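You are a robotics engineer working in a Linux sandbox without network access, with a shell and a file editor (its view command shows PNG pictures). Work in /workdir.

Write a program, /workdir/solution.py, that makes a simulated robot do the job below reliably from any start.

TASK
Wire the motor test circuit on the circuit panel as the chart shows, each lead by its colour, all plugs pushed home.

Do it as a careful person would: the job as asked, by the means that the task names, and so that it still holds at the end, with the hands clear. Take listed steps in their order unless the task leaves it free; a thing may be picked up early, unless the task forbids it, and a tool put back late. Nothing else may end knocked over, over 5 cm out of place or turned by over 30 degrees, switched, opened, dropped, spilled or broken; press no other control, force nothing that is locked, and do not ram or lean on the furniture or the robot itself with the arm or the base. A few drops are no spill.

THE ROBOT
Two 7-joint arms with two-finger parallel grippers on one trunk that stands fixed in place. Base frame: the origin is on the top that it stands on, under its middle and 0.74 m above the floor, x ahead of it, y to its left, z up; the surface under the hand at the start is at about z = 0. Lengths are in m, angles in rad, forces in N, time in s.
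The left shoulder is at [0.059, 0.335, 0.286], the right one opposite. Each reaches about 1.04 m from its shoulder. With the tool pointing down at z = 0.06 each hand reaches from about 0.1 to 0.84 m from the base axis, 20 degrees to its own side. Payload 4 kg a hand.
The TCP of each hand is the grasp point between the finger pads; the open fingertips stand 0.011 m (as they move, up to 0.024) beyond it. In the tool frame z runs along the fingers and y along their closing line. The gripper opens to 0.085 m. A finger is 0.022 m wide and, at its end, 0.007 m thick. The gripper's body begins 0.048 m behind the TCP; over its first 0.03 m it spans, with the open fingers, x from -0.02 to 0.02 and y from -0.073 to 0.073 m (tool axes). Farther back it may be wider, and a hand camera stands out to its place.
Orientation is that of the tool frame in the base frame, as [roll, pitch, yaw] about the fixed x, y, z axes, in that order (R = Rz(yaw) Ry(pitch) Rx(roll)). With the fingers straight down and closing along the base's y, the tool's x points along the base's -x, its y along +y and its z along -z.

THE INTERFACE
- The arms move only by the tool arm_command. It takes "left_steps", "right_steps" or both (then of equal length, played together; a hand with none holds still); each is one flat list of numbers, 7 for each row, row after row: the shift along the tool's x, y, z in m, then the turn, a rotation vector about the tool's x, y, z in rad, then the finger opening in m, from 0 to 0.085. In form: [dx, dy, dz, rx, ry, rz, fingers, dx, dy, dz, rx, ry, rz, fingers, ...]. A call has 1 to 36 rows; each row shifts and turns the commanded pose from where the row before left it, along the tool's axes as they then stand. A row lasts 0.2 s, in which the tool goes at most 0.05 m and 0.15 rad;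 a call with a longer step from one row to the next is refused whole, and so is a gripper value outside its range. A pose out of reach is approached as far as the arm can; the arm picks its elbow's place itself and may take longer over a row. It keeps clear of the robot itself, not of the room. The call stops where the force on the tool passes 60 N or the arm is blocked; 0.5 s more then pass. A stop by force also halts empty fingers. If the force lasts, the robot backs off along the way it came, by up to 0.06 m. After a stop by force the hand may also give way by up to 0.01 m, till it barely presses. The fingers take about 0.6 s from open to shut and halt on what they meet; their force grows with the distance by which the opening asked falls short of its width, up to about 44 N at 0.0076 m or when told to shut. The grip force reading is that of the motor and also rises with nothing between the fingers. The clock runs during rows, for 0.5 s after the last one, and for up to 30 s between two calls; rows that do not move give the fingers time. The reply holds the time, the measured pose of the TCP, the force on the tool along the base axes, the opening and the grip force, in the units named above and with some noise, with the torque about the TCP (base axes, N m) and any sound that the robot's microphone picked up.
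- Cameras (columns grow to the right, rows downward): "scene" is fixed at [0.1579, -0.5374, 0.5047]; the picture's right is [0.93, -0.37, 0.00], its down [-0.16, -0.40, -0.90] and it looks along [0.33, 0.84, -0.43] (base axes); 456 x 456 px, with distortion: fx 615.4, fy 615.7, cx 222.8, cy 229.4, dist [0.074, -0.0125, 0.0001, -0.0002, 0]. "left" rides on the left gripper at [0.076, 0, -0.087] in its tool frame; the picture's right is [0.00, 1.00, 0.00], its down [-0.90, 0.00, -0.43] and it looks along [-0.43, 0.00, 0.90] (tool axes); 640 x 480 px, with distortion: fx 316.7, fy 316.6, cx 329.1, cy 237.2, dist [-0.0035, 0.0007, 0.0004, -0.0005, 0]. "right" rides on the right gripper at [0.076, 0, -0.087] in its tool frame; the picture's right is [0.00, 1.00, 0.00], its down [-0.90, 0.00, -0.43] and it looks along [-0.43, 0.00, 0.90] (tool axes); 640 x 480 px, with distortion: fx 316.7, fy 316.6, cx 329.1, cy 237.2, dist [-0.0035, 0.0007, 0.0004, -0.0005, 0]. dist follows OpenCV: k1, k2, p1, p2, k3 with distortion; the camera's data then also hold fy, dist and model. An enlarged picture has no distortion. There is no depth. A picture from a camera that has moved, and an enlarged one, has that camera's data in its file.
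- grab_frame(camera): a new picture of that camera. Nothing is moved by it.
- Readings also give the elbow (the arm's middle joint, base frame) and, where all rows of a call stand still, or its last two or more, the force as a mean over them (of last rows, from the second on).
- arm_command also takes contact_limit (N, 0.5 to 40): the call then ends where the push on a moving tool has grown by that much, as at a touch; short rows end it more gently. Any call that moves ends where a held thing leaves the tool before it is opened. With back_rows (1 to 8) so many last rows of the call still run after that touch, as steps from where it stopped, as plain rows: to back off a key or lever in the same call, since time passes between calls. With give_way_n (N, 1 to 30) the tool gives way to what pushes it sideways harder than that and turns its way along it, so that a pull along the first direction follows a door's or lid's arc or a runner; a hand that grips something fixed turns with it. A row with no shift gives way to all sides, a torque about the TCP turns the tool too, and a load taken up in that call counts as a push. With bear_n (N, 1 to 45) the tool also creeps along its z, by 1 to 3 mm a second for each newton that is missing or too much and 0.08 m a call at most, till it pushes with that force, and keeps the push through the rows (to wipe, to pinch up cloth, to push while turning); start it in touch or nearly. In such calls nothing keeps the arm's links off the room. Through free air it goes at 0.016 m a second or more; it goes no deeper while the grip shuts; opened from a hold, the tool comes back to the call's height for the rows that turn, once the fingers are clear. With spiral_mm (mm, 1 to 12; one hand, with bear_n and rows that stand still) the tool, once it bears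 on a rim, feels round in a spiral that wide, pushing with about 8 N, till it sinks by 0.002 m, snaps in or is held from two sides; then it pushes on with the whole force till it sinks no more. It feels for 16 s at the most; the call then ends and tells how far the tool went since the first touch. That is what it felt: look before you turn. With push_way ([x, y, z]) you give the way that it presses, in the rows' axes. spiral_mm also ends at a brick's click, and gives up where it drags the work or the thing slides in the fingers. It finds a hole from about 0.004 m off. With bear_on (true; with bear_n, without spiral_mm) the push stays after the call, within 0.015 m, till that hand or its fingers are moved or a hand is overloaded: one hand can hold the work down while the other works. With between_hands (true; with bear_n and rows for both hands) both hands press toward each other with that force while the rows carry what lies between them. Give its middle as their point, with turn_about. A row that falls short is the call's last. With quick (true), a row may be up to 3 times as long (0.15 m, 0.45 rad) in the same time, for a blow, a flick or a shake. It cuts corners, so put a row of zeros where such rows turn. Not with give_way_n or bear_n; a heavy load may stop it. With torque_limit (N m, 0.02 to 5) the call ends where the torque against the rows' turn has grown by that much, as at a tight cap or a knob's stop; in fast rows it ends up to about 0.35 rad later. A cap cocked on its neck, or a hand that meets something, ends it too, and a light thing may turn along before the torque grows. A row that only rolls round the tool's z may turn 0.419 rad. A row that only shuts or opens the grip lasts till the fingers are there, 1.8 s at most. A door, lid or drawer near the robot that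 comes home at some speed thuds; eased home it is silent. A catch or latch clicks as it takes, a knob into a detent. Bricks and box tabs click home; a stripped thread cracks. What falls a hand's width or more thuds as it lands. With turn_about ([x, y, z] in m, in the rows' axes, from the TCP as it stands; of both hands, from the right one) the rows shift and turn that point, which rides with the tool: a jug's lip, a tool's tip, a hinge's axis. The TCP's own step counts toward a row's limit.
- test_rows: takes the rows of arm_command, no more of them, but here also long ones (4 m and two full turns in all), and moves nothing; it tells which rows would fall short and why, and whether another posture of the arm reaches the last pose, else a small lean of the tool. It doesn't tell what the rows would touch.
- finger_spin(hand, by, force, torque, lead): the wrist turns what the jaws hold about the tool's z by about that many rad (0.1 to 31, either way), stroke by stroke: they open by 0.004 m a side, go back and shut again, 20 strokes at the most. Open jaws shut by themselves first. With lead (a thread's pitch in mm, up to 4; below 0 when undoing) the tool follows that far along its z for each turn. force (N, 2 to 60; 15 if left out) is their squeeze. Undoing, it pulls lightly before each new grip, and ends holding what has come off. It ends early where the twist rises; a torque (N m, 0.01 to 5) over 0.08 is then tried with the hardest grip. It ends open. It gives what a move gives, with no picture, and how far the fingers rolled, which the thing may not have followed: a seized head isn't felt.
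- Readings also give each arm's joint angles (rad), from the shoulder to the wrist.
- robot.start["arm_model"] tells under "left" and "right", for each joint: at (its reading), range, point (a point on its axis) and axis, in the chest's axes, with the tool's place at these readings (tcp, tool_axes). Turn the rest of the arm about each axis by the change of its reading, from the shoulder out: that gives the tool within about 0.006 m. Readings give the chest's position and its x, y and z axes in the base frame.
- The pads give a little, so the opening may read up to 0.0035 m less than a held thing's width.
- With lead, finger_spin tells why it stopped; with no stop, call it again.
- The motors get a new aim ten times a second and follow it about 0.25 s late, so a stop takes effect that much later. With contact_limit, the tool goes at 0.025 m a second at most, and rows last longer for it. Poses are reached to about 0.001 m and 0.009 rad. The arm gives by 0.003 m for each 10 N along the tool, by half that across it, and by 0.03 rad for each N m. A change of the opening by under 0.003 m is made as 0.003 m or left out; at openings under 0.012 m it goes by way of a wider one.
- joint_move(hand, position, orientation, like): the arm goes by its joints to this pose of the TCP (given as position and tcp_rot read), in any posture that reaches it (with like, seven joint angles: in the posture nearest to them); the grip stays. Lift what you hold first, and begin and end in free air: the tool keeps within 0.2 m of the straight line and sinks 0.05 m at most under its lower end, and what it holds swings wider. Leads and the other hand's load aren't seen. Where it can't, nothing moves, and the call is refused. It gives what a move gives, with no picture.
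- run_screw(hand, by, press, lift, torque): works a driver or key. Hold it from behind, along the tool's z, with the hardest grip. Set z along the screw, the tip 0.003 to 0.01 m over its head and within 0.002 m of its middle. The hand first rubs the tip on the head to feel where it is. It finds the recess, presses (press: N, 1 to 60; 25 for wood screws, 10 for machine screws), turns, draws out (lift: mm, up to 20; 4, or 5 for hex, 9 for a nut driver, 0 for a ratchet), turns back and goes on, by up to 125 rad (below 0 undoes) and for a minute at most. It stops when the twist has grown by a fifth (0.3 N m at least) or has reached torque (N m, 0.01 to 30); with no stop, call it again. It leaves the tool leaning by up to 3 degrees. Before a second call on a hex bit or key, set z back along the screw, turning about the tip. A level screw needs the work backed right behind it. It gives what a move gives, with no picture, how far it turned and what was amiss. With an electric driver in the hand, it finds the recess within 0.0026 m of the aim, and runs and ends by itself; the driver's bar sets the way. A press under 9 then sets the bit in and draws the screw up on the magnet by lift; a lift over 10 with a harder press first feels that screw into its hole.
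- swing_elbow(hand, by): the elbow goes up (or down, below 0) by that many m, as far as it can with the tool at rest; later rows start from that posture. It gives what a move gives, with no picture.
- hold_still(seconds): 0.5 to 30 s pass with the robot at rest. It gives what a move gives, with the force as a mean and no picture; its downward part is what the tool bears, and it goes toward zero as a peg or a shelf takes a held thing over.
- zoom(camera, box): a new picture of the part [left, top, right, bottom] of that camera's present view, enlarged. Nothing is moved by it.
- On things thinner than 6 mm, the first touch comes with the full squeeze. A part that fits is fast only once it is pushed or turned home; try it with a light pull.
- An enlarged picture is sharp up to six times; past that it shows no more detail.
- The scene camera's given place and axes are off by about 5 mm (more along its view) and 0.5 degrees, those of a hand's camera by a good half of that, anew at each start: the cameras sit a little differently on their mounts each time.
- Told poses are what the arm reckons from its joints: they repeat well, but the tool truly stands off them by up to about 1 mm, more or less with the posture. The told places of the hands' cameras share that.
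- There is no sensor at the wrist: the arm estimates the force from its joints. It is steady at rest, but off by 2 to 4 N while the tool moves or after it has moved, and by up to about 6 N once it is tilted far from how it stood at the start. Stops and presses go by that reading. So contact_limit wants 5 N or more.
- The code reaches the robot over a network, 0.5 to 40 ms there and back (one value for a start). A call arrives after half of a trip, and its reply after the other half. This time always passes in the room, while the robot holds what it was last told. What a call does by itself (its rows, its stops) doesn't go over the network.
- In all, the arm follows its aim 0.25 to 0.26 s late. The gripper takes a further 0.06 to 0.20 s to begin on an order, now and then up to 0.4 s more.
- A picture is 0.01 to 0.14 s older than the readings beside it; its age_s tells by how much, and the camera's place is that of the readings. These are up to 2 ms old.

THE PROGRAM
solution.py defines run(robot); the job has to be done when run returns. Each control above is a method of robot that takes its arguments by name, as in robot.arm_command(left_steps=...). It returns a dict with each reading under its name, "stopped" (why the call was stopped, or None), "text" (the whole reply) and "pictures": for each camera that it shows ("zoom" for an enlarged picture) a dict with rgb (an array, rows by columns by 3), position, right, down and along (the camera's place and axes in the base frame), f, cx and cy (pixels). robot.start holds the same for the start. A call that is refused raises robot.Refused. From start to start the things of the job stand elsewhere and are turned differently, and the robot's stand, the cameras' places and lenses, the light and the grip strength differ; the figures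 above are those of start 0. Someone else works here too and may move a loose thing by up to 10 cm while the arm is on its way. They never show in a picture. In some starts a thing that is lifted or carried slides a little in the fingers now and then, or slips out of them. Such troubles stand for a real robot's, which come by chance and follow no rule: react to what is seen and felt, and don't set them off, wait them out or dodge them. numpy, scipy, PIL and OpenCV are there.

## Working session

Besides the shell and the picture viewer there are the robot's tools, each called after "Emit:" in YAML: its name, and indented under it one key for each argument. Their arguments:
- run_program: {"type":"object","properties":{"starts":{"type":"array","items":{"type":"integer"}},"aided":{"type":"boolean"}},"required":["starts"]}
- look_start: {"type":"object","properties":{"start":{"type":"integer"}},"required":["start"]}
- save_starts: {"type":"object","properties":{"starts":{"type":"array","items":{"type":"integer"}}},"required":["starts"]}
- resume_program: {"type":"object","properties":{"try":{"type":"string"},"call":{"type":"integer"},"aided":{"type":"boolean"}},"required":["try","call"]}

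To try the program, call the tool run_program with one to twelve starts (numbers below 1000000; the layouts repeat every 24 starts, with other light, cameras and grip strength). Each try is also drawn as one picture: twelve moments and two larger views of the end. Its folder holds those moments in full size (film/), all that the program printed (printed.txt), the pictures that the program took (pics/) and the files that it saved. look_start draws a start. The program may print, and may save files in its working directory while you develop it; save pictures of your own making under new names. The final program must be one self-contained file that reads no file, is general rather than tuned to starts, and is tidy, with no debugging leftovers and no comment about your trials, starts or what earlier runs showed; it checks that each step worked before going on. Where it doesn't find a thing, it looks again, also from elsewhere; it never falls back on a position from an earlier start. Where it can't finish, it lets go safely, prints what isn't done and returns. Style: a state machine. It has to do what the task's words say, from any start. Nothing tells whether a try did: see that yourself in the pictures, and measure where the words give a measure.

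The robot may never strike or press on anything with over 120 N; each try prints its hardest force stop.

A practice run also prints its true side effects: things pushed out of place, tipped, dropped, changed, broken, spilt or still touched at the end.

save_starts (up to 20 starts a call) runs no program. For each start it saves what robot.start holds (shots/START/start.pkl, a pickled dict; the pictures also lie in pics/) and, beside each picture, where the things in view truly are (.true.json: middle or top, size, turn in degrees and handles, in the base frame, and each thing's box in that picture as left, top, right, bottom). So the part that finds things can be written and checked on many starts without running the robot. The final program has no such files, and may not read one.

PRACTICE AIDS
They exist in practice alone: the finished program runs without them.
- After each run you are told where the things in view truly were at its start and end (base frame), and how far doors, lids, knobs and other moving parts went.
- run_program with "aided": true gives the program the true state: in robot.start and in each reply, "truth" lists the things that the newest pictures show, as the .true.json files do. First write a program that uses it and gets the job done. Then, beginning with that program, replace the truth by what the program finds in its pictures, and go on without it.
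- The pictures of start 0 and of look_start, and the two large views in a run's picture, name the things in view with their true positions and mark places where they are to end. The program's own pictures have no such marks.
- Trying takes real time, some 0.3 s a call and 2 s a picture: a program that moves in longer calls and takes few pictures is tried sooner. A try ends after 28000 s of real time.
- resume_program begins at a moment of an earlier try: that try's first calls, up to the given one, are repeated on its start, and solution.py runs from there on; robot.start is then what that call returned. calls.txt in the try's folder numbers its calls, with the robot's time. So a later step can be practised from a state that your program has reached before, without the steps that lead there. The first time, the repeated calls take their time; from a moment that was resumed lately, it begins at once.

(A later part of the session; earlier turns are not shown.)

Emit:
run_program:
  starts: [12,13,16,17,18,20,21,22,23]
  aided: true

```text
start 12: the program ran to its end; ended at 581 s after 328 calls; force stops 0; side effects: none; picture: runs/021_start12/film.png
truly, at the start (base frame, m): red patch lead middle [0.402, 0.628, 0.002]; red plug middle [0.298, 0.589, 0.006], turned -60.0 degrees; red plug middle [0.315, 0.559, 0.006], turned -60.0 degrees; yellow patch lead middle [0.373, 0.531, 0.002]; yellow plug middle [0.264, 0.513, 0.006], turned -72.0 degrees; yellow plug middle [0.275, 0.481, 0.006], turned -72.0 degrees; blue patch lead middle [0.391, 0.34, 0.002]; blue plug middle [0.29, 0.384, 0.006], turned -105.0 degrees; blue plug middle [0.281, 0.351, 0.006], turned -105.0 degrees; green patch lead middle [0.599, 0.312, 0.002]; green plug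 middle [0.49, 0.334, 0.006], turned -93.0 degrees; green plug middle [0.489, 0.301, 0.006], turned -93.0 degrees; wiring chart middle [0.598, 0.003, 0.133], turned -91.0 degrees; circuit panel middle [0.292, 0.161, 0.028], turned -71.0 degrees
truly, at the end (base frame, m): red patch lead middle [0.361, 0.228, 0.092]; red plug middle [0.327, 0.155, 0.05], turned -135.0 degrees; red plug middle [0.288, 0.268, 0.05], turned -55.0 degrees; yellow patch lead middle [0.252, 0.2, 0.065]; yellow plug middle [0.229, 0.157, 0.05], turned 44.0 degrees; yellow plug middle [0.316, 0.187, 0.051], turned -23.0 degrees; blue patch lead middle [0.248, 0.051, 0.065]; blue plug middle [0.257, 0.076, 0.05], turned 85.0 degrees; blue plug middle [0.24, 0.125, 0.05], turned -53.0 degrees; green patch lead middle [0.298, 0.153, 0.106]; green plug middle [0.268, 0.043, 0.05], turned -63.0 degrees; green plug middle [0.299, 0.236, 0.05], turned -59.0 degrees; circuit panel middle [0.292, 0.161, 0.028], turned -71.0 degrees; wiring chart middle [0.598, 0.003, 0.133], turned -91.0 degrees
truly, parts that move: brown carton back wall turns from 90 (shut) to 0 (open) degrees: 178 at the start, 178 to 178 on the way, 178 at the end; brown carton back bottom flap turns from 90 (shut) to 0 (open) degrees: 0 at the start, 0 to 0 on the way, 0 at the end; brown carton left wall turns from 90 (shut) to 0 (open) degrees: 2 at the start, 2 to 2 on the way, 2 at the end; brown carton right bottom flap turns from 90 (shut) to 0 (open) degrees: -0 at the start, -0 to -0 on the way, -0 at the end; brown carton left bottom flap turns from 90 (shut) to 0 (open) degrees: 0 at the start, 0 to 0 on the way, 0 at the end; brown carton front bottom flap turns from 90 (shut) to 0 (open) degrees: 0 at the start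, 0 to 0 on the way, 0 at the end
done: all plugs are home
t=581 calls=328

start 13: the program ran to its end; ended at 934 s after 521 calls; force stops 0; side effects: none; picture: runs/021_start13/film.png
truly, at the start (base frame, m): red patch lead middle [0.442, 0.606, 0.002]; red plug middle [0.344, 0.657, 0.006], turned -108.0 degrees; red plug middle [0.333, 0.624, 0.006], turned -108.0 degrees; yellow patch lead middle [0.364, 0.497, 0.002]; yellow plug middle [0.256, 0.508, 0.006], turned -86.0 degrees; yellow plug middle [0.259, 0.474, 0.006], turned -86.0 degrees; blue patch lead middle [0.551, 0.508, 0.002]; blue plug middle [0.442, 0.49, 0.006], turned -72.0 degrees; blue plug middle [0.452, 0.458, 0.006], turned -72.0 degrees; green patch lead middle [0.443, 0.428, 0.002]; green plug middle [0.335, 0.456, 0.006], turned -93.0 degrees; green plug middle [0.333, 0.422, 0.006], turned -93.0 degrees; wiring chart middle [0.55, 0.11, 0.133], turned -93.0 degrees; circuit panel middle [0.277, 0.194, 0.028], turned -70.0 degrees
truly, at the end (base frame, m): red patch lead middle [0.287, 0.498, 0.119]; red plug middle [0.352, 0.418, 0.051], turned -90.0 degrees; red plug middle [0.298, 0.525, 0.053], turned -40.0 degrees; yellow patch lead middle [0.272, 0.473, 0.077]; yellow plug middle [0.337, 0.448, 0.05], turned 61.0 degrees; yellow plug middle [0.29, 0.573, 0.018], turned -83.0 degrees; blue patch lead middle [0.28, 0.363, 0.068]; blue plug middle [0.269, 0.377, 0.05], turned 68.0 degrees; blue plug middle [0.292, 0.33, 0.05], turned -89.0 degrees; green patch lead middle [0.377, 0.565, 0.002]; green plug middle [0.272, 0.576, 0.006], turned -85.0 degrees; green plug middle [0.265, 0.563, 0.007], turned -88.0 degrees; circuit panel middle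 [0.316, 0.419, 0.028], turned -64.0 degrees; wiring chart middle [0.566, 0.109, 0.133], turned -90.0 degrees
insert: the right hand did not arrive (it fell short)
hand_over: the hands cannot meet
pick: the fingers did not shut on the yellow plug alone
pick: the fingers did not shut on the yellow plug alone
lay_down: the hand met something on its way down
lay_down: the hand met something on its way down
approach: no grip was found for the plug
pick: the fingers landed on something
pick: the left hand did not arrive (stopped in row 11 (left hand): the force on the tool changed by as much as
pick: the left hand did not arrive (stopped in row 11 (left hand): the force on the tool changed by as much as
pick: the left hand did not arrive (stopped in row 13 (left hand): the force on the tool changed by as much as
pick: the left hand did not arrive (stopped in row 13 (left hand): the force on the tool changed by as much as
approach: no grip was found for the plug
not done: yellow plug in METER +, green plug in BATTERY -, green plug in MOTOR -
t=934 calls=521

start 16: the program ran to its end; ended at 798 s after 396 calls; force stops 0; side effects: none; picture: runs/021_start16/film.png
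truly, at the start (base frame, m): red patch lead middle [0.385, 0.592, 0.002]; red plug middle [0.291, 0.649, 0.006], turned -112.0 degrees; red plug middle [0.278, 0.617, 0.006], turned -112.0 degrees; yellow patch lead middle [0.334, 0.529, 0.002]; yellow plug middle [0.223, 0.521, 0.006], turned -77.0 degrees; yellow plug middle [0.231, 0.488, 0.006], turned -77.0 degrees; blue patch lead middle [0.334, 0.43, 0.002]; blue plug middle [0.227, 0.407, 0.006], turned -68.0 degrees; blue plug middle [0.239, 0.375, 0.006], turned -70.0 degrees; green patch lead middle [0.402, 0.41, 0.004]; green plug middle [0.297, 0.459, 0.006], turned -110.0 degrees; green plug middle [0.294, 0.414, 0.006], turned -106.0 degrees; wiring chart middle [0.545, 0.125, 0.133], turned -94.0 degrees; circuit panel middle [0.253, 0.178, 0.028], turned -76.0 degrees
truly, at the end (base frame, m): red patch lead middle [0.318, 0.23, 0.094]; red plug middle [0.287, 0.169, 0.05], turned -132.0 degrees; red plug middle [0.258, 0.285, 0.05], turned -65.0 degrees; yellow patch lead middle [0.24, 0.219, 0.075]; yellow plug middle [0.279, 0.202, 0.05], turned -53.0 degrees; yellow plug middle [0.189, 0.18, 0.05], turned 163.0 degrees; blue patch lead middle [0.236, 0.119, 0.058]; blue plug middle [0.21, 0.096, 0.05], turned -175.0 degrees; blue plug middle [0.197, 0.147, 0.05], turned 119.0 degrees; green patch lead middle [0.251, 0.15, 0.074]; green plug middle [0.266, 0.253, 0.05], turned -83.0 degrees; green plug middle [0.218, 0.063, 0.05], turned -68.0 degrees; circuit panel middle [0.253, 0.178, 0.028], turned -76.0 degrees; wiring chart middle [0.545, 0.125, 0.133], turned -94.0 degrees
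insert: the right hand did not arrive (it fell short)
done: all plugs are home
t=798 calls=396

start 17: the program ran to its end; ended at 812 s after 494 calls; force stops 0; side effects: none; picture: runs/021_start17/film.png
truly, at the start (base frame, m): red patch lead middle [0.282, 0.568, 0.002]; red plug middle [0.207, 0.649, 0.006], turned -128.0 degrees; red plug middle [0.186, 0.622, 0.006], turned -128.0 degrees; yellow patch lead middle [0.474, 0.594, 0.002]; yellow plug middle [0.364, 0.585, 0.006], turned -76.0 degrees; yellow plug middle [0.372, 0.552, 0.006], turned -76.0 degrees; blue patch lead middle [0.547, 0.373, 0.002]; blue plug middle [0.437, 0.385, 0.006], turned -87.0 degrees; blue plug middle [0.438, 0.351, 0.006], turned -87.0 degrees; green patch lead middle [0.395, 0.427, 0.002]; green plug middle [0.287, 0.452, 0.006], turned -94.0 degrees; green plug middle [0.284, 0.418, 0.006], turned -94.0 degrees; wiring chart middle [0.56, 0.093, 0.133], turned -90.0 degrees; circuit panel middle [0.267, 0.176, 0.028], turned -92.0 degrees
truly, at the end (base frame, m): red patch lead middle [0.34, 0.215, 0.118]; red plug middle [0.298, 0.158, 0.05], turned -161.0 degrees; red plug middle [0.301, 0.278, 0.05], turned -83.0 degrees; yellow patch lead middle [0.236, 0.214, 0.062]; yellow plug middle [0.207, 0.195, 0.05], turned -25.0 degrees; yellow plug middle [0.299, 0.192, 0.05], turned -72.0 degrees; blue patch lead middle [0.145, 0.144, 0.087]; blue plug middle [0.204, 0.109, 0.05], turned -66.0 degrees; blue plug middle [0.206, 0.161, 0.05], turned 48.0 degrees; green patch lead middle [0.255, 0.144, 0.072]; green plug middle [0.203, 0.075, 0.05], turned -148.0 degrees; green plug middle [0.3, 0.244, 0.05], turned -67.0 degrees;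 circuit panel middle [0.267, 0.176, 0.028], turned -92.0 degrees; wiring chart middle [0.56, 0.093, 0.133], turned -90.0 degrees
hand_over: the red plug is not offered well
insert: the red plug did not go into SWITCH 2
let_stand: the right hand did not arrive (it fell short)
pick: the left hand did not arrive (stopped in row 6 (left hand): the held thing left the tool; the commanded 
done: all plugs are home
t=812 calls=494

start 18: the program ran to its end; ended at 712 s after 396 calls; force stops 0; side effects: none; picture: runs/021_start18/film.png
truly, at the start (base frame, m): red patch lead middle [0.367, 0.497, 0.002]; red plug middle [0.294, 0.58, 0.006], turned -130.0 degrees; red plug middle [0.272, 0.553, 0.006], turned -130.0 degrees; yellow patch lead middle [0.459, 0.496, 0.002]; yellow plug middle [0.376, 0.568, 0.006], turned -122.0 degrees; yellow plug middle [0.358, 0.54, 0.006], turned -122.0 degrees; blue patch lead middle [0.351, 0.416, 0.003]; blue plug middle [0.257, 0.471, 0.006], turned -111.0 degrees; blue plug middle [0.245, 0.439, 0.006], turned -111.0 degrees; green patch lead middle [0.453, 0.378, 0.002]; green plug middle [0.345, 0.403, 0.006], turned -95.0 degrees; green plug middle [0.342, 0.369, 0.006], turned -95.0 degrees; wiring chart middle [0.604, 0.086, 0.133], turned -91.0 degrees; circuit panel middle [0.283, 0.167, 0.028], turned -106.0 degrees
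truly, at the end (base frame, m): red patch lead middle [0.334, 0.181, 0.071]; red plug middle [0.308, 0.142, 0.05], turned -130.0 degrees; red plug middle [0.342, 0.257, 0.05], turned 58.0 degrees; yellow patch lead middle [0.271, 0.222, 0.066]; yellow plug middle [0.229, 0.201, 0.05], turned 30.0 degrees; yellow plug middle [0.317, 0.175, 0.05], turned -59.0 degrees; blue patch lead middle [0.168, 0.113, 0.063]; blue plug middle [0.205, 0.119, 0.05], turned -24.0 degrees; blue plug middle [0.219, 0.168, 0.05], turned 24.0 degrees; green patch lead middle [0.265, 0.109, 0.098]; green plug middle [0.332, 0.225, 0.05], turned -155.0 degrees; green plug middle [0.195, 0.086, 0.05], turned -83.0 degrees; circuit panel middle [0.283, 0.167, 0.028], turned -106.0 degrees; teal t-shirt middle [0.332, -0.457, 0.044], its own corners (two of the hem, then the upper outer ends) [[0.324, -0.363, 0.004], [0.352, -0.468, 0.002], [0.204, -0.376, 0.012], [0.392, -0.388, 0.001]], the middle of its top edge [0.3, -0.568, 0.004], 12% lying open; wiring chart middle [0.604, 0.086, 0.133], turned -91.0 degrees
hand_over: the right hand has no free way
done: all plugs are home
t=712 calls=396

start 20: the program ran to its end; ended at 601 s after 350 calls; force stops 0; side effects: none; picture: runs/021_start20/film.png
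truly, at the start (base frame, m): red patch lead middle [0.319, 0.422, 0.002]; red plug middle [0.228, 0.484, 0.006], turned -115.0 degrees; red plug middle [0.213, 0.454, 0.006], turned -116.0 degrees; yellow patch lead middle [0.505, 0.494, 0.002]; yellow plug middle [0.398, 0.52, 0.006], turned -95.0 degrees; yellow plug middle [0.395, 0.486, 0.006], turned -95.0 degrees; blue patch lead middle [0.413, 0.442, 0.003]; blue plug middle [0.307, 0.473, 0.006], turned -97.0 degrees; blue plug middle [0.303, 0.438, 0.006], turned -95.0 degrees; green patch lead middle [0.338, 0.341, 0.002]; green plug middle [0.233, 0.374, 0.006], turned -99.0 degrees; green plug middle [0.228, 0.34, 0.006], turned -99.0 degrees; wiring chart middle [0.551, 0.058, 0.133], turned -89.0 degrees; circuit panel middle [0.261, 0.147, 0.028], turned -91.0 degrees
truly, at the end (base frame, m): red patch lead middle [0.278, 0.19, 0.069]; red plug middle [0.292, 0.129, 0.05], turned -84.0 degrees; red plug middle [0.293, 0.249, 0.05], turned -85.0 degrees; yellow patch lead middle [0.229, 0.192, 0.065]; yellow plug middle [0.2, 0.165, 0.05], turned 25.0 degrees; yellow plug middle [0.292, 0.163, 0.05], turned -48.0 degrees; blue patch lead middle [0.224, 0.124, 0.075]; blue plug middle [0.2, 0.131, 0.05], turned -14.0 degrees; blue plug middle [0.199, 0.079, 0.05], turned -55.0 degrees; green patch lead middle [0.245, 0.116, 0.077]; green plug middle [0.198, 0.045, 0.05], turned 112.0 degrees; green plug middle [0.293, 0.215, 0.05], turned 18.0 degrees; circuit panel middle [0.261, 0.147, 0.028], turned -91.0 degrees; wiring chart middle [0.551, 0.058, 0.133], turned -89.0 degrees
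done: all plugs are home
t=601 calls=350

start 21: the program ran to its end; ended at 1265 s after 696 calls; force stops 0; side effects: none; picture: runs/021_start21/film.png
truly, at the start (base frame, m): red patch lead middle [0.361, 0.598, 0.002]; red plug middle [0.25, 0.604, 0.006], turned -84.0 degrees; red plug middle [0.254, 0.57, 0.006], turned -84.0 degrees; yellow patch lead middle [0.522, 0.564, 0.002]; yellow plug middle [0.412, 0.554, 0.006], turned -76.0 degrees; yellow plug middle [0.421, 0.521, 0.006], turned -76.0 degrees; blue patch lead middle [0.318, 0.365, 0.002]; blue plug middle [0.216, 0.409, 0.006], turned -104.0 degrees; blue plug middle [0.208, 0.376, 0.006], turned -104.0 degrees; green patch lead middle [0.462, 0.411, 0.002]; green plug middle [0.353, 0.429, 0.006], turned -91.0 degrees; green plug middle [0.352, 0.395, 0.006], turned -91.0 degrees; wiring chart middle [0.541, 0.14, 0.133], turned -93.0 degrees; circuit panel middle [0.256, 0.156, 0.028], turned -99.0 degrees
truly, at the end (base frame, m): red patch lead middle [0.344, 0.177, 0.102]; red plug middle [0.286, 0.126, 0.05], turned -157.0 degrees; red plug middle [0.297, 0.245, 0.05], turned -92.0 degrees; yellow patch lead middle [0.244, 0.209, 0.06]; yellow plug middle [0.197, 0.169, 0.05], turned 36.0 degrees; yellow plug middle [0.289, 0.16, 0.05], turned -59.0 degrees; blue patch lead middle [0.148, 0.128, 0.056]; blue plug middle [0.189, 0.083, 0.05], turned -60.0 degrees; blue plug middle [0.187, 0.105, 0.046], turned -28.0 degrees; green patch lead middle [0.258, 0.098, 0.109]; green plug middle [0.186, 0.049, 0.05], turned -89.0 degrees; green plug middle [0.294, 0.212, 0.051], turned -84.0 degrees; circuit panel middle [0.256, 0.146, 0.028], turned -96.0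 degrees; wiring chart middle [0.541, 0.14, 0.133], turned -93.0 degrees
hand_over: the hands cannot meet
let_stand: the right hand did not arrive (it fell short)
pick: the left hand did not arrive (stopped in row 2 (left hand): the held thing left the tool; the commanded 
approach: the green plug is not where it was seen
press: the right hand did not arrive (stopped in row 13 (right hand): the force on the tool changed by as much
press: the right hand did not arrive (it fell short)
watch: the right hand did not arrive (stopped in row 8 (right hand): the arm was blocked; the commanded pose i
approach: the blue plug is not where it was seen
approach: the blue plug is not where it was seen
approach: the blue plug is not where it was seen
approach: the blue plug is not where it was seen
approach: the blue plug is not where it was seen
pick: the left hand did not arrive (stopped in row 14 (left hand): the force on the tool changed by as much as
not done: red plug in SWITCH 2, yellow plug in SWITCH 1, yellow plug in METER +, blue plug in METER -
t=1265 calls=696

start 22: the program ran to its end; ended at 888 s after 473 calls; force stops 0; side effects: none; picture: runs/021_start22/film.png
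truly, at the start (base frame, m): red patch lead middle [0.402, 0.633, 0.002]; red plug middle [0.3, 0.657, 0.006], turned -107.0 degrees; red plug middle [0.29, 0.624, 0.006], turned -107.0 degrees; yellow patch lead middle [0.574, 0.606, 0.002]; yellow plug middle [0.464, 0.614, 0.006], turned -85.0 degrees; yellow plug middle [0.466, 0.58, 0.006], turned -85.0 degrees; blue patch lead middle [0.377, 0.466, 0.002]; blue plug middle [0.268, 0.449, 0.006], turned -72.0 degrees; blue plug middle [0.278, 0.416, 0.006], turned -72.0 degrees; green patch lead middle [0.483, 0.544, 0.002]; green plug middle [0.375, 0.514, 0.006], turned -57.0 degrees; green plug middle [0.394, 0.484, 0.006], turned -55.0 degrees; wiring chart middle [0.61, 0.119, 0.133], turned -90.0 degrees; circuit panel middle [0.312, 0.204, 0.028], turned -102.0 degrees; teal t-shirt middle [0.332, -0.357, 0.044], its own corners (two of the hem, then the upper outer ends) [[0.324, -0.263, 0.004], [0.352, -0.368, 0.002], [0.204, -0.276, 0.012], [0.392, -0.288, 0.001]], the middle of its top edge [0.3, -0.468, 0.004], 12% lying open; calculator middle [0.62, -0.28, 0.01], turned -82.0 degrees
truly, at the end (base frame, m): red patch lead middle [0.405, 0.225, 0.084]; red plug middle [0.339, 0.181, 0.05], turned -163.0 degrees; red plug middle [0.363, 0.298, 0.05], turned -86.0 degrees; yellow patch lead middle [0.282, 0.253, 0.064]; yellow plug middle [0.256, 0.233, 0.05], turned 35.0 degrees; yellow plug middle [0.346, 0.214, 0.05], turned -53.0 degrees; blue patch lead middle [0.259, 0.21, 0.074]; blue plug middle [0.239, 0.149, 0.05], turned -162.0 degrees; blue plug middle [0.249, 0.199, 0.05], turned -173.0 degrees; green patch lead middle [0.293, 0.167, 0.073]; green plug middle [0.232, 0.115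, 0.05], turned -36.0 degrees; green plug middle [0.356, 0.265, 0.05], turned -64.0 degrees; circuit panel middle [0.312, 0.204, 0.028], turned -102.0 degrees
lay_down: the hand met something on its way down
done: all plugs are home
t=888 calls=473

start 23: the program ran to its end; ended at 2700 s after 1210 calls; force stops 0; side effects: none; picture: runs/021_start23/film.png
truly, at the start (base frame, m): red patch lead middle [0.403, 0.389, 0.002]; red plug middle [0.3, 0.349, 0.006], turned -60.0 degrees; red plug middle [0.317, 0.32, 0.006], turned -60.0 degrees; yellow patch lead middle [0.436, 0.254, 0.002]; yellow plug middle [0.326, 0.263, 0.006], turned -86.0 degrees; yellow plug middle [0.328, 0.229, 0.006], turned -85.0 degrees; blue patch lead middle [0.33, 0.199, 0.002]; blue plug middle [0.219, 0.192, 0.006], turned -78.0 degrees; blue plug middle [0.227, 0.159, 0.006], turned -78.0 degrees; green patch lead middle [0.469, 0.096, 0.002]; green plug middle [0.361, 0.122, 0.006], turned -95.0 degrees; green plug middle [0.359, 0.088, 0.006], turned -95.0 degrees; wiring chart middle [0.547, -0.183, 0.133], turned -91.0 degrees; circuit panel middle [0.261, -0.098, 0.028], turned -88.0 degrees
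truly, at the end (base frame, m): red patch lead middle [0.3, -0.08, 0.066]; red plug middle [0.321, -0.138, 0.05], turned 101.0 degrees; red plug middle [0.35, -0.021, 0.05], turned -100.0 degrees; yellow patch lead middle [0.331, -0.117, 0.076]; yellow plug middle [0.24, -0.082, 0.05], turned -40.0 degrees; yellow plug middle [0.329, -0.105, 0.05], turned 8.0 degrees; blue patch lead middle [0.202, -0.096, 0.057]; blue plug middle [0.219, -0.166, 0.05], turned -61.0 degrees; blue plug middle [0.232, -0.115, 0.05], turned 57.0 degrees; green patch lead middle [0.304, -0.147, 0.082]; green plug middle [0.211, -0.199, 0.05], turned -105.0 degrees; green plug middle [0.342, -0.054, 0.05], turned -94.0 degrees; circuit panel middle [0.295, -0.114, 0.028], turned -104.0 degrees; teal t-shirt middle [0.282, -0.707, 0.044], its own corners (two of the hem, then the upper outer ends) [[0.274, -0.613, 0.004], [0.301, -0.717, 0.002], [0.153, -0.626, 0.012], [0.342, -0.638, 0.001]], the middle of its top edge [0.25, -0.818, 0.004], 12% lying open; wiring chart middle [0.547, -0.183, 0.133], turned -91.0 degrees
hand_over: the hands cannot meet
hand_over: the hands cannot meet
done: all plugs are home
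t=2700 calls=1210
```

```bash
cd /workdir; ls; ls runs | tail -30; wc -l src/*.py; cat build.sh
```

```text
build.sh
dev.py
exp1.py
exp2.py
exp3.py
exp4.py
exp5.py
exp6.py
exp7.py
exp8.py
expA.py
lib0.py
pics
resume.py
runs
shots
solution.py
src
start0
tmp
013_start0
013_start19
013_start5
013_start9
014_start1
014_start2
014_start3
014_start4
014_start6
014_start7
015_start10
015_start11
015_start14
015_start15
015_start4
015_start8
016_start15
017_start11
018_start11
019_start11
020_start8
021_start12
021_start13
021_start16
021_start17
021_start18
021_start20
021_start21
021_start22
021_start23
   182 src/a_geometry.py
   189 src/b_arm.py
   313 src/c_vision.py
   274 src/d_plugs.py
   281 src/e_rig.py
   248 src/f_plans.py
   703 src/g_job.py
  2190 total
#!/bin/bash
# build.sh [dev]
cd /workdir; python - "$@" <<'P'
import glob,sys
s='\n\n\n'.join(open(f).read().strip('\n') for f in sorted(glob.glob('src/*.py')))+'\n'
for extra in sys.argv[1:]: s+=open(extra+'.py').read()
open('solution.py','w').write(s); compile(s,'solution.py','exec'); print(s.count('\n'),'lines')
P
```

```bash
cd /workdir; cat src/g_job.py
```

```text
# ---------------------------------------------------------------- the job

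@dataclass
class Errand:
    """One plug on its way to a socket."""
    colour: str
    socket: str
    plug: Plug
    pinch: Pinch = None
    direct: bool = True
    layings: int = 0


class Job:
    """The state machine: each state is a method that gives the next state."""

    MOST_STEPS, MOST_TROUBLES = 400, 40

    def __init__(self, robot):
        self.room = Room()
        self.rig = Rig(robot, self.room)
        self.planner = Planner(self.rig)
        self.wiring = None
        self.seated = []
        self.loose = {}
        self.views = []
        self.errand = None
        self.holder, self.held = None, None
        self.failed = []
        self.unchecked = []
        self.retaken = []

    def run(self):
        state, troubles = self.survey, 0
        for _ in range(self.MOST_STEPS):
            try:
                state = state()
            except Trouble as trouble:
                troubles += 1
                print(f"{state.__name__}: {trouble}")
                state = self.recover if self.wiring else state
            if state is None or troubles > self.MOST_TROUBLES:
                break
        self.finish()

    # ------------------------------------------------------------ what is known

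    @property
    def standing(self):
        return [Plug(self.room.socket(name), -UP) for name in self.seated]

    def other_plugs(self, plug=None):
        return self.standing + [each for plugs in self.loose.values() for each in plugs if each is not plug]

    def open_sockets(self, colour):
        return sorted((name for name in self.wiring[colour] if name not in self.seated),
                      key=lambda name: SOCKETS[name][0])

    def colour_of(self, socket):
        return next(colour for colour, ends in self.wiring.items() if socket in ends)

    def leash(self, colour):
        """The top of a lead's seated plug and how far the other plug may go from it."""
        for name in self.wiring[colour]:
            if name in self.seated:
                return self.room.socket(name) + PLUG_BODY * UP, LEASH
        return None

    @property
    def socket_points(self):
        return place(self.room.panel, SOCKET_POINTS)

    def check_hold(self):
        if not 0.004 < self.rig.width(self.holder) < 0.0155:
            raise Trouble(f"the {self.holder} hand does not hold the {self.errand.colour} plug")

    # ------------------------------------------------------------ getting to know the room

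    def survey(self):
        """Find the walls, the panel and the chart, roughly."""
        rig, room = self.rig, self.room
        for hand in OTHER:
            rig.grip(hand, NARROW)
        starts = {hand: rig.pose(hand) for hand in OTHER}
        shifts = ((0, 0, 0), (-0.07, 0, 0), (0.06, -0.04, 0), (-0.07, -0.1, 0), (0, -0.1, 0), (-0.05, -0.2, 0.02),
                  (-0.07, 0.08, 0))
        views = []
        for shift, hand in itertools.product(shifts, OTHER):
            if any(shift):
                found = rig.route(rig.stance(hand), shifted(starts[hand], shift), rig.stance(OTHER[hand]))
                if not found or shift[1 if hand == "left" else 0] > 0:
                    continue
                rig.move(hand, found[0])
            views.append(view := rig.look(hand))
            if hand == "right" or any(shift):
                room.panel = search_panel(view) if room.panel is None else room.panel
                room.chart = search_chart(view) if room.chart is None else room.chart
            self.find_walls(views, hand)
            if room.panel is not None and room.chart is not None and len(room.walls) == 2:
                return self.calibrate
        raise Trouble("the walls, the panel and the chart were not all found")

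    def find_walls(self, views, hand):
        """Look for the left wall in the left hand's newest view, and for the back wall in all views."""
        walls = self.room.walls
        if "left" not in walls and hand == "left":
            offsets = views[-1].eye[1] + 0.05, 1.0
            if wall := find_wall(views[-1:], np.arange(86, 94.1, 0.5), offsets, (-0.62, -0.1), 0.11):
                walls["left"] = wall
        elif "left" in walls and "back" not in walls:
            normal, offset = walls["left"]
            for view in views:
                view.screens += self.room.screens()
            if wall := find_wall(views, [azimuth(normal) - 90], (0.55, 0.95), (-0.6, offset - 0.02), 0.15):
                walls["back"] = wall

    def calibrate(self):
        """Measure how the cameras sit on the hands, from several views of the sockets."""
        rig, room, sightings = self.rig, self.room, []
        for hand, tops in (("right", (180, 90, 0)), ("left", (90, 0, -90))):
            if np.linalg.norm(rig.pose(OTHER[hand])[:2, 3] - room.panel[:2, 3]) < 0.3:
                rig.make_room(OTHER[hand], room.panel[:3, 3])
            for top in tops:
                if rig.take_view(hand, self.socket_points, -UP, 0.27, heading(top)):
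                    view = rig.look(hand, self.socket_points, 0.03)
                    pose = search_panel(view, room.panel)
                    pose = search_panel(rig.look(hand)) if pose is None else pose
                    if pose is not None:
                        if gap(pose, room.panel)[0] > 0.02:
                            sightings.clear()
                        room.panel = pose
                        sightings.append((hand, view, panel_collars(view, pose)))
            rig.raise_elbow(hand)
        counts = [sum(np.isfinite(pixels).sum() // 2 for each, _, pixels in sightings if each == hand)
                  for hand in OTHER]
        if min(counts) < 14:
            raise Trouble("too few sockets were seen")
        mounts, panel, miss = calibrate(sightings, room.panel)
        if miss > 0.2 * MM:
            raise Trouble("the views of the panel disagree")
        rig.mount, room.panel = mounts, panel
        return self.read

    def read(self):
        """Read from the chart which lead joins which sockets."""
        rig, room = self.rig, self.room
        for hand, turn, down in (("left", -15, 45), ("right", 10, 45), ("right", 20, 30), ("left", -25, 30)):
            dots = place(room.chart @ CHART_FACE, DOT_POINTS)
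            corners = place(room.chart @ CHART_FACE, grid((-0.2, 0.2), (0.01, 0.25)).reshape(-1, 3))
            sight = heading(azimuth(room.chart[:3, 1]) + turn, down)
            if not rig.take_view(hand, np.vstack([dots, dots, corners]), sight, 0.34):
                rig.make_room(hand, dots.mean(0))
                continue
            view = rig.look(hand, corners, 0.02)
            chart = search_chart(view)
            if chart is not None:
                room.chart, self.wiring = chart, read_chart(view, chart)
            if self.wiring:
                print("chart:", "; ".join(f"{colour} {a} to {b}" for colour, (a, b) in self.wiring.items()))
                return self.watch
            rig.make_room(hand, dots.mean(0))
        raise Trouble("the chart could not be read")

    # ------------------------------------------------------------ choosing a plug

    def zones(self):
        """Patches of the table to look over, the likeliest first."""
        x, y = self.room.panel[:2, 3]
        beside = (y + PANEL_HALF[0] + self.room.walls["left"][1]) / 2 - 0.03
        patch = grid(np.linspace(-1, 1, 5), np.linspace(-1, 1, 5)).reshape(-1, 3)
        for middle, half in (((0.34, beside, 0), 0.17), ((x, y + 0.08, FACE), 0.14), ((0.22, beside, 0), 0.12),
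                             ((0.5, beside, 0), 0.12), ((x, y - 0.1, FACE), 0.15), ((0.34, beside, 0), 0.1)):
            points = middle + half * patch
            yield points[(self.room.side_distance(points) > 0.02) & (self.room.ground_distance(points) > -MM)]

    def look_over(self, points):
        """Views of these points from both hands."""
        rig = self.rig
        sights = {"right": heading(75, 48), "left": heading(-60, 80)}
        for hand in OTHER:
            rig.raise_elbow(hand)
        stuck = [hand for hand in OTHER if not rig.take_view(hand, points, sights[hand], 0.38)]
        for hand in stuck:
            rig.take_view(hand, points, sights[hand], 0.34)
        views = [rig.look(hand, points, 0.05) for hand in OTHER]
        if self.panel_has_moved(views):
            views = [rig.look(hand, points, 0.05) for hand in OTHER]
        return views

    def panel_has_moved(self, views):
        """Follow the panel if these views show it at another place."""
        before = self.room.panel
        if max(view.shows(self.socket_points).sum() for view in views) < 4:
            return False
        poses = (fit_pose(view, before, SOCKET_POINTS, panel_collars(view, before)) for view in views)
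        if any(pose is not None and gap(pose, before)[0] < 0.004 for pose in poses):
            return False
        self.relocate_panel(*OTHER)
        return gap(self.room.panel, before)[0] > 0.004

    def relocate_panel(self, *hands):
        """Measure the panel's pose anew with the first of these hands' cameras that shows it; gives that view."""
        for points, hand in itertools.product((self.socket_points, None), hands):
            view = self.rig.look(hand, points, 0.02)
            if (pose := locate_panel(view, self.room.panel)) is not None:
                self.room.panel = pose
                return view
        return None

    def find_panel(self, busy):
        """Measure the panel's pose with a busy hand's camera, else with the other hand's; gives that view."""
        if view := self.relocate_panel(busy):
            return view
        free = OTHER[busy]
        sight = heading(azimuth(self.room.panel[:3, 3] - self.rig.pose(free)[:3, 3]), 60)
        self.rig.take_view(free, self.socket_points, sight, 0.3)
        return self.relocate_panel(free)

    def watch(self):
        """Find the loose plugs and choose the next one; a lead that is begun comes first."""
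        if self.unchecked:
            return self.inspect
        if len(self.seated) == 2 * len(self.wiring):
            return None
        begun = [name for name in self.seated if self.open_sockets(self.colour_of(name))]
        urgent = [name for name in begun if self.retaken.count(name) < 3]
        for points in self.zones():
            self.views = self.look_over(points)
            self.loose = {colour: find_plugs(self.views, colour, self.room, self.standing)[:count]
                          for colour in self.wiring if (count := len(self.open_sockets(colour)))}
            self.errand = self.choose([self.colour_of(name) for name in urgent] or list(self.loose))
            if self.errand:
                return self.approach
        if urgent:
            self.errand = Errand(self.colour_of(urgent[0]), urgent[0], Plug(self.room.socket(urgent[0]), -UP))
            return self.unplug
        self.unchecked = [name for colour in self.wiring for name in self.open_sockets(colour)]
        self.failed.clear()
        self.retaken.clear()
        raise Trouble("no plug was found that a hand can take")

    def crowding(self, colour, plug):
        """How much of other leads lies on and beside a plug's sleeve."""
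        aside = unit(np.cross(plug.axis, UP))
        points = plug.at(np.arange(-0.016, 0.03, 0.002))[:, None] + np.outer(np.arange(-7, 8) * 0.002, aside)
        return self.views[0].sample(self.views[0].foreign(colour), points).mean()

    def choose(self, colours):
        """An errand for one of these leads: straight to a socket if that can be done, else to a better place.

        A lead that spans the panel comes last, as its cord will lie over other sockets.
        """
        def cost(colour, plug):
            span = np.linalg.norm(np.subtract(*(SOCKETS[name] for name in self.wiring[colour])))
            return (np.linalg.norm(plug.middle - self.room.panel[:3, 3]) + 2 * self.crowding(colour, plug)
                    - 0.3 * plug.match + 0.15 * len(self.failures_near(plug)) + 0.6 * (span > 0.15))

        plugs = sorted(((colour, plug) for colour in colours for plug in self.loose[colour]),
                       key=lambda pair: cost(*pair))
        for direct, margin in ((True, MM), (False, MM), (True, -0.008), (False, -0.008)):
            for colour, plug in plugs:
                socket = self.open_sockets(colour)[0]
                if pinch := self.find_pinch(colour, socket, plug, direct, margin):
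                    return Errand(colour, socket, plug, pinch, direct)
        return None

    def failures_near(self, plug):
        return [pinch for each, pinch in self.failed if np.linalg.norm(each.middle - plug.middle) < 0.015]

    def has_room(self, plug, grip, margin):
        """Whether the gripper keeps this margin to the other plugs on its last way to a grip."""
        return grip is not None and plug_clearance([grip, grip @ motion(-0.012 * UP)],
                                                   self.other_plugs(plug)) >= margin

    def find_pinch(self, colour, socket, plug, direct, margin):
        rig, failed, tries = self.rig, self.failures_near(plug), {hand: 0 for hand in OTHER}
        if len(failed) >= 5 or direct and sum(pinch.bite == BITE for pinch in failed) >= 2:
            return None
        aside = functools.cache(lambda hand: (rig.way_out(hand, plug.front) or (None, rig.stance(hand)))[1])
        for pinch in pinches(plug, direct):
            if pinch in failed or tries[pinch.hand] >= 8:
                continue
            grip, stance = pinch.pose(plug, self.room), rig.stance(pinch.hand)
            if not self.has_room(plug, grip, margin) or not self.planner.reach_down(stance, grip, None):
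                continue
            tries[pinch.hand] += 1
            taker = rig.stance(OTHER[pinch.hand])
            found = (self.planner.reach_down(stance, grip, taker)
                     or self.planner.reach_down(stance, grip, taker := aside(taker.hand)))
            if found and (not direct or self.planner.meeting(found[1], between_jaws(plug.moved(inverse(grip))),
                                                             taker, socket, self.standing, self.leash(colour))):
                return pinch
        return None

    # ------------------------------------------------------------ moving a plug

    def with_room(self, hand, point, plan):
        """What plan, a function of both arms' stances, gives; the other hand makes room if need be."""
        rig = self.rig
        if not (found := plan(rig.stance(hand), rig.stance(OTHER[hand]))):
            rig.make_room(OTHER[hand], point)
            if not (found := plan(rig.stance(hand), rig.stance(OTHER[hand]))):
                rig.raise_elbow(hand)
                found = plan(rig.stance(hand), rig.stance(OTHER[hand]))
        return found

    def look_closely(self, hand, colour, seen):
        """The plug under a hand, measured anew; if it is doubtful, the hand looks from a second place."""
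< truncated lines 309-404 >
        rig, errand, giver, taker = self.rig, self.errand, self.holder, OTHER[self.holder]
        twists = []
        for attempt in range(3):
            takeovers = sorted(TAKEOVERS, key=lambda each: twists.count(each.twist))[:len(TAKEOVERS) - len(twists)]
            meeting = self.with_room(giver, rig.pose(giver)[:3, 3], lambda arm, other: self.planner.meeting(
                arm, self.held, other, errand.socket, self.standing, self.leash(errand.colour), takeovers))
            if not meeting:
                raise Trouble("the hands cannot meet")
            rig.move(giver, meeting.path)
            self.check_hold()
            rig.go(taker, rig.pose(giver) @ meeting.takeover.pose(self.held) @ APPROACH)
            if not (plug := self.measure_held(taker, attempt > 0)):
                twists += [meeting.takeover.twist] * 2
            elif found := self.takeover_grip(meeting.takeover.twist, plug):
                break
            rig.back_off(taker)
        else:
            raise Trouble(f"the {errand.colour} plug is not offered well")
        path, grip = found
        rig.move(taker, path)
        rig.line(taker, grip, 0.004, contact_limit=9)
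        rig.trim(taker, grip)
        held = between_jaws(plug.moved(inverse(rig.pose(taker))))
        rig.grip(taker, 0)
        if not 0.007 < rig.width(taker) < 0.0135:
            raise Trouble(f"the {taker} hand missed the plug")
        self.holder, self.held = taker, held
        rig.grip(giver, NARROW)
        rig.line(giver, rig.pose(giver) @ HOVER, 0.02)
        self.check_hold()
        self.failed.pop()
        return self.insert

    def insert(self):
        """Carry the plug over its socket, clear that of cords, push the plug home and let it go."""
        rig, errand, hand = self.rig, self.errand, self.holder
        avoided, strokes, pushes = [], 0, 0
        for attempt in range(10):
            socket = self.room.socket(errand.socket)
            found = self.with_room(hand, socket, lambda arm, other: self.planner.insertion(
                arm, self.held, errand.socket, self.standing, other, self.leash(errand.colour), avoided))
            if not found or pushes > 3:
                break
            path, camera = found
            rig.move(hand, path)
            self.check_hold()
            if not (view := self.find_panel(hand)):
                avoided.append(camera)
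                continue
            if np.linalg.norm(self.room.socket(errand.socket) - socket) > 0.01:
                continue
            self.view_from_side(attempt - strokes)
            if not self.measure_held(hand, attempt - strokes > 1):
                continue
            if not rig.trace(rig.stance(hand), chain(rig.pose(hand), self.over_socket(0, camera)), None):
                continue
            if cord := strokes < 4 and self.cord_in_way(view, pushes > 0):
                self.push_aside(camera, *cord, turned=strokes == 2)
                strokes += 1
                continue
            if pushes:
                self.push_aside(camera, heading(camera + 90 + 90 * pushes), 0, turned=False)
            self.unchecked = [errand.socket]
            if self.feel_in(camera) and self.push_home() and (self.held_height < 0.0022 or pushes > 1):
                return self.let_stand
            self.draw_out()
            avoided += [camera] * (pushes > 0)
            pushes += 1
        self.failed.append((errand.plug, errand.pinch))
        raise Trouble(f"the {errand.colour} plug did not go into {errand.socket}")

    def over_socket(self, height, camera):
        return self.planner.upright(self.held, self.errand.socket, height, camera)

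    @property
    def held_height(self):
        return place(self.rig.pose(self.holder), self.held.front)[2] - FACE

    def cord_in_way(self, view, suspected):
        """Where a cord lies across the errand's socket; unless one is suspected, the free hand has to see it too."""
        socket = self.room.socket(self.errand.socket)
        if not (cord := cord_across([view], socket)):
            return None
        second = self.rig.look(OTHER[self.holder], socket[None], 0.03)
        if second.shows(socket + 0.012 * LIES[:24]).all():
            return cord_across([view, second], socket)
        return cord if suspected else None

    def push_aside(self, camera, way, distance, turned):
        """Let the pin push a cord off the socket: the way that has more room, or else, if turned, the other."""
        rig, hand = self.rig, self.holder
        onward, back = (self.planner.stroke(self.held, self.errand.socket, camera, sign * way, sign * distance,
                                            self.standing) for sign in (1, -1))
        stroke = onward if (len(onward) + 2 * distance / MM + 2 > len(back)) != turned else back
        if stroke:
            rig.line(hand, shifted(stroke[0], 0.006 * UP), 0.015)
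            rig.play(hand, stroke, contact_limit=8)
            rig.line(hand, shifted(rig.pose(hand), 0.012 * UP), 0.006)

    def feel_in(self, camera):
        """Feel for the hole with light touches of the pin; tells whether the pin went in."""
        rig, hand = self.rig, self.holder
        above, inside = self.over_socket(PIN + 0.004, camera), self.over_socket(PIN - 0.005, camera)
        rig.line(hand, above, 0.015)
        rig.snapped = False
        for offset in place(on_table(0, 0, np.radians(camera)), PROBES):
            start = shifted(above, offset)
            if self.held_height < PIN + 0.003:
                rig.move(hand, chain(rig.pose(hand), shifted(rig.pose(hand), 0.004 * UP), start, pace=0.005))
            rig.trim(hand, start)
            rig.play(hand, sweep(start, shifted(inside, offset), 0.002), contact_limit=7)
            if not PIN - 0.0018 < self.held_height < PIN + 0.0025:
                return self.held_height < PIN
        return False

    def push_home(self):
        """Press the held plug down, harder each time, till it is heard to snap in; tells whether it did."""
        for options in (dict(bear_n=19, spiral_mm=2), dict(bear_n=26), dict(bear_n=33)):
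            self.rig.command(self.holder, [np.zeros(6)] * 6, push_way=self.held.axis.tolist(), **options)
            self.check_hold()
            if self.rig.snapped or not -0.003 < self.held_height < PIN - 0.0018:
                break
        return self.rig.snapped

    def draw_out(self):
        """Draw the held plug up out of its socket."""
        rig, pose = self.rig, self.rig.pose(self.holder)
        rig.move(self.holder, chain(pose, shifted(pose, 0.02 * UP), pace=0.005)
                 + chain(shifted(pose, 0.02 * UP), shifted(pose, 0.07 * UP), pace=0.015))
        self.check_hold()
        self.unchecked = []

    def let_stand(self):
        """Let go of a plug that is home; after the last one, all are to be checked."""
        self.seated.append(self.errand.socket)
        self.unchecked = list(self.seated) if len(self.seated) == 2 * len(self.wiring) else []
        print(f"{self.errand.colour} plug is in {self.errand.socket}")
        self.release()
        return self.watch

    def release(self):
        """Open the holding hand and draw it back, away from the cord."""
        rig, hand = self.rig, self.holder
        rig.grip(hand, NARROW)
        self.holder = self.held = None
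        pose = rig.pose(hand)
        path = chain(pose, pose @ motion((0.004, 0, -0.03)), raised(pose @ motion((0.02, 0, -0.08))), pace=0.02)
        if rig.trace(rig.stance(hand), path, rig.stance(OTHER[hand])):
            rig.move(hand, path)
        rig.back_off(hand)

    def lay_down(self):
        """Put the held plug down at a place where it is easy to take."""
        rig, errand, hand = self.rig, self.errand, self.holder
        errand.layings += 1
        found = errand.layings < 3 and self.with_room(
            hand, rig.pose(hand)[:3, 3], lambda arm, other: self.planner.laying(
                arm, self.held, other, self.other_plugs(errand.plug), self.leash(errand.colour),
                [plug for plug, _ in self.failed]))
        if found:
            path, pose = found
            rig.move(hand, path)
            rig.play(hand, sweep(rig.pose(hand), pose, 0.005), contact_limit=8)
            if gap(rig.pose(hand), pose)[0] > 0.025:
                self.failed.append((self.held.moved(pose), None))
                raise Trouble("the hand met something on its way down")
        else:
            self.sink(hand)
        self.release()
        return self.watch

    def sink(self, hand):
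        """Lower the held plug as far as there is room under the hand."""
        rig, stance = self.rig, self.rig.stance(hand)
        for depth in np.arange(self.held.moved(stance.pose).ends[:, 2].min() - 0.004, 0.01, -0.008):
            path = sweep(stance.pose, shifted(stance.pose, -depth * UP), 0.005)
            if plug_clearance(path, self.standing) > 0.004 and rig.trace(stance, path, rig.stance(OTHER[hand])):
                rig.play(hand, path, contact_limit=7)
                return

    def free_hands(self):
        """Draw both hands back; they open, unless one still holds a plug that is not in a socket."""
        rig = self.rig
        if self.holder and (rig.width(self.holder) < 0.003 or self.unchecked):
            self.holder = self.held = None
        for hand in sorted(OTHER, key=lambda each: each == self.holder):
            if hand != self.holder:
                rig.grip(hand, NARROW)
            rig.back_off(hand)

    def recover(self):
        """Free the hands after a step has failed; a plug that is still held is to be put down."""
        self.free_hands()
        if not self.holder:
            return self.watch
        self.find_panel(self.holder)
        return self.lay_down

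    # ------------------------------------------------------------ plugs that stand in sockets

    def take_standing(self, hands):
        """Shut one of these hands on the errand's plug where it stands, from a new side each time."""
        rig, errand = self.rig, self.errand
        self.held = Plug(np.array([0.003, 0, FINGERTIP + 0.012]), heading(0, -75))
        self.retaken.append(errand.socket)
        first = 135 * self.retaken.count(errand.socket)
        for hand, camera in itertools.product(hands, range(first, first + 360, 45)):
            grip = self.over_socket(errand.plug.front[2] - FACE, camera)
            others = [plug for plug in self.standing if np.linalg.norm(plug.front - errand.plug.front) > 0.015]
            if plug_clearance([grip], others) > 0.002 and self.planner.reach_down(rig.stance(hand), grip, None):
                if found := self.with_room(hand, errand.plug.front,
                                           lambda arm, other: self.planner.reach_down(arm, grip, other)):
                    break
        else:
            raise Trouble(f"the plug in {errand.socket} cannot be reached")
        rig.move(hand, found[0])
        if self.relocate_panel(hand):
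            grip = self.over_socket(errand.plug.front[2] - FACE, camera)
        rig.line(hand, grip, 0.005, contact_limit=8)
        self.unchecked = [errand.socket]
        rig.grip(hand, 0)
        if not 0.008 < rig.width(hand) < 0.0128:
            raise Trouble(f"the fingers did not shut on the plug in {errand.socket} alone")
        self.holder, rig.snapped = hand, False

    def unplug(self):
        """Take a lead's first plug out again and draw the lead aside, as its other plug cannot be taken."""
        self.take_standing(["left"])
        self.seated.remove(self.errand.socket)
        self.failed.clear()
        self.draw_out()
        self.rig.make_room(self.holder, self.room.panel[:3, 3])
        self.check_hold()
        return self.lay_down

    # ------------------------------------------------------------ the end

    def inspect(self):
        """Look whether plugs stand in the sockets that are still to be checked, and are home.

        A plug that has snapped in counts as home unless it is seen to stand high or to be gone.
        """
        rig, room, heights, empty = self.rig, self.room, {}, set()

        def is_home(name):
            return name in self.seated and name not in empty and heights.get(name, 0) < 0.0055

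        for hand, turn, down in (("right", 35, 48), ("left", -45, 48), ("right", 80, 42), ("left", -80, 42),
                                 ("right", 0, 55), ("left", 0, 55)):
            doubtful = [name for name in self.unchecked if name not in empty
                        and (name not in heights or name in self.seated and not is_home(name))]
            if not doubtful:
                break
            points = np.array([room.socket(name) + height * UP for name in doubtful for height in (0.003, 0.03)])
            sight = heading(azimuth(room.panel[:3, 1]) + turn, down)
            rig.make_room(OTHER[hand], room.panel[:3, 3])
            if not rig.take_view(hand, points, sight, 0.28):
                continue
            self.relocate_panel(hand)
            for name in doubtful:
                view = rig.look(hand, Plug(room.socket(name), -UP).ends, 0.015)
                if (height := standing_height(view, self.colour_of(name), room.socket(name))) is not None:
                    heights[name] = min(height, heights.get(name, 1))
                elif np.isfinite(find_discs(view, room.panel, [SOCKETS[name]], COLLAR)).all():
                    empty.add(name)
        self.seated = [name for name in self.seated if name not in self.unchecked or is_home(name)]
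        self.unchecked = [name for name in heights if name not in self.seated and name not in empty]
        if not self.unchecked:
            return self.watch
        name = self.unchecked[0]
        self.errand = Errand(self.colour_of(name), name, Plug(room.socket(name) + heights[name] * UP, -UP))
        return self.press

    def press(self):
        """Take a plug that stands in its socket without being home, and push it down or put it in anew."""
        self.take_standing(["right", "left"])
        if self.push_home():
            return self.let_stand
        self.draw_out()
        return self.insert

    def finish(self):
        """Leave the hands empty and clear, and tell what is not done."""
        for step in (self.free_hands, self.lay_down, self.release):
            if self.room.panel is not None and (self.holder or step == self.free_hands):
                try:
                    step()
                except Trouble as trouble:
                    print(f"finish: {trouble}")
        missing = [f"{colour} plug in {name}" for colour in self.wiring or () for name in self.open_sockets(colour)]
        missing += [f"check of {name}" for name in self.unchecked]
        if not self.wiring:
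            print("not done: the chart was not read, and no lead is wired")
        else:
            print(f"not done: {', '.join(missing)}" if missing else "done: all plugs are home")


def run(robot):
    Job(robot).run()
```

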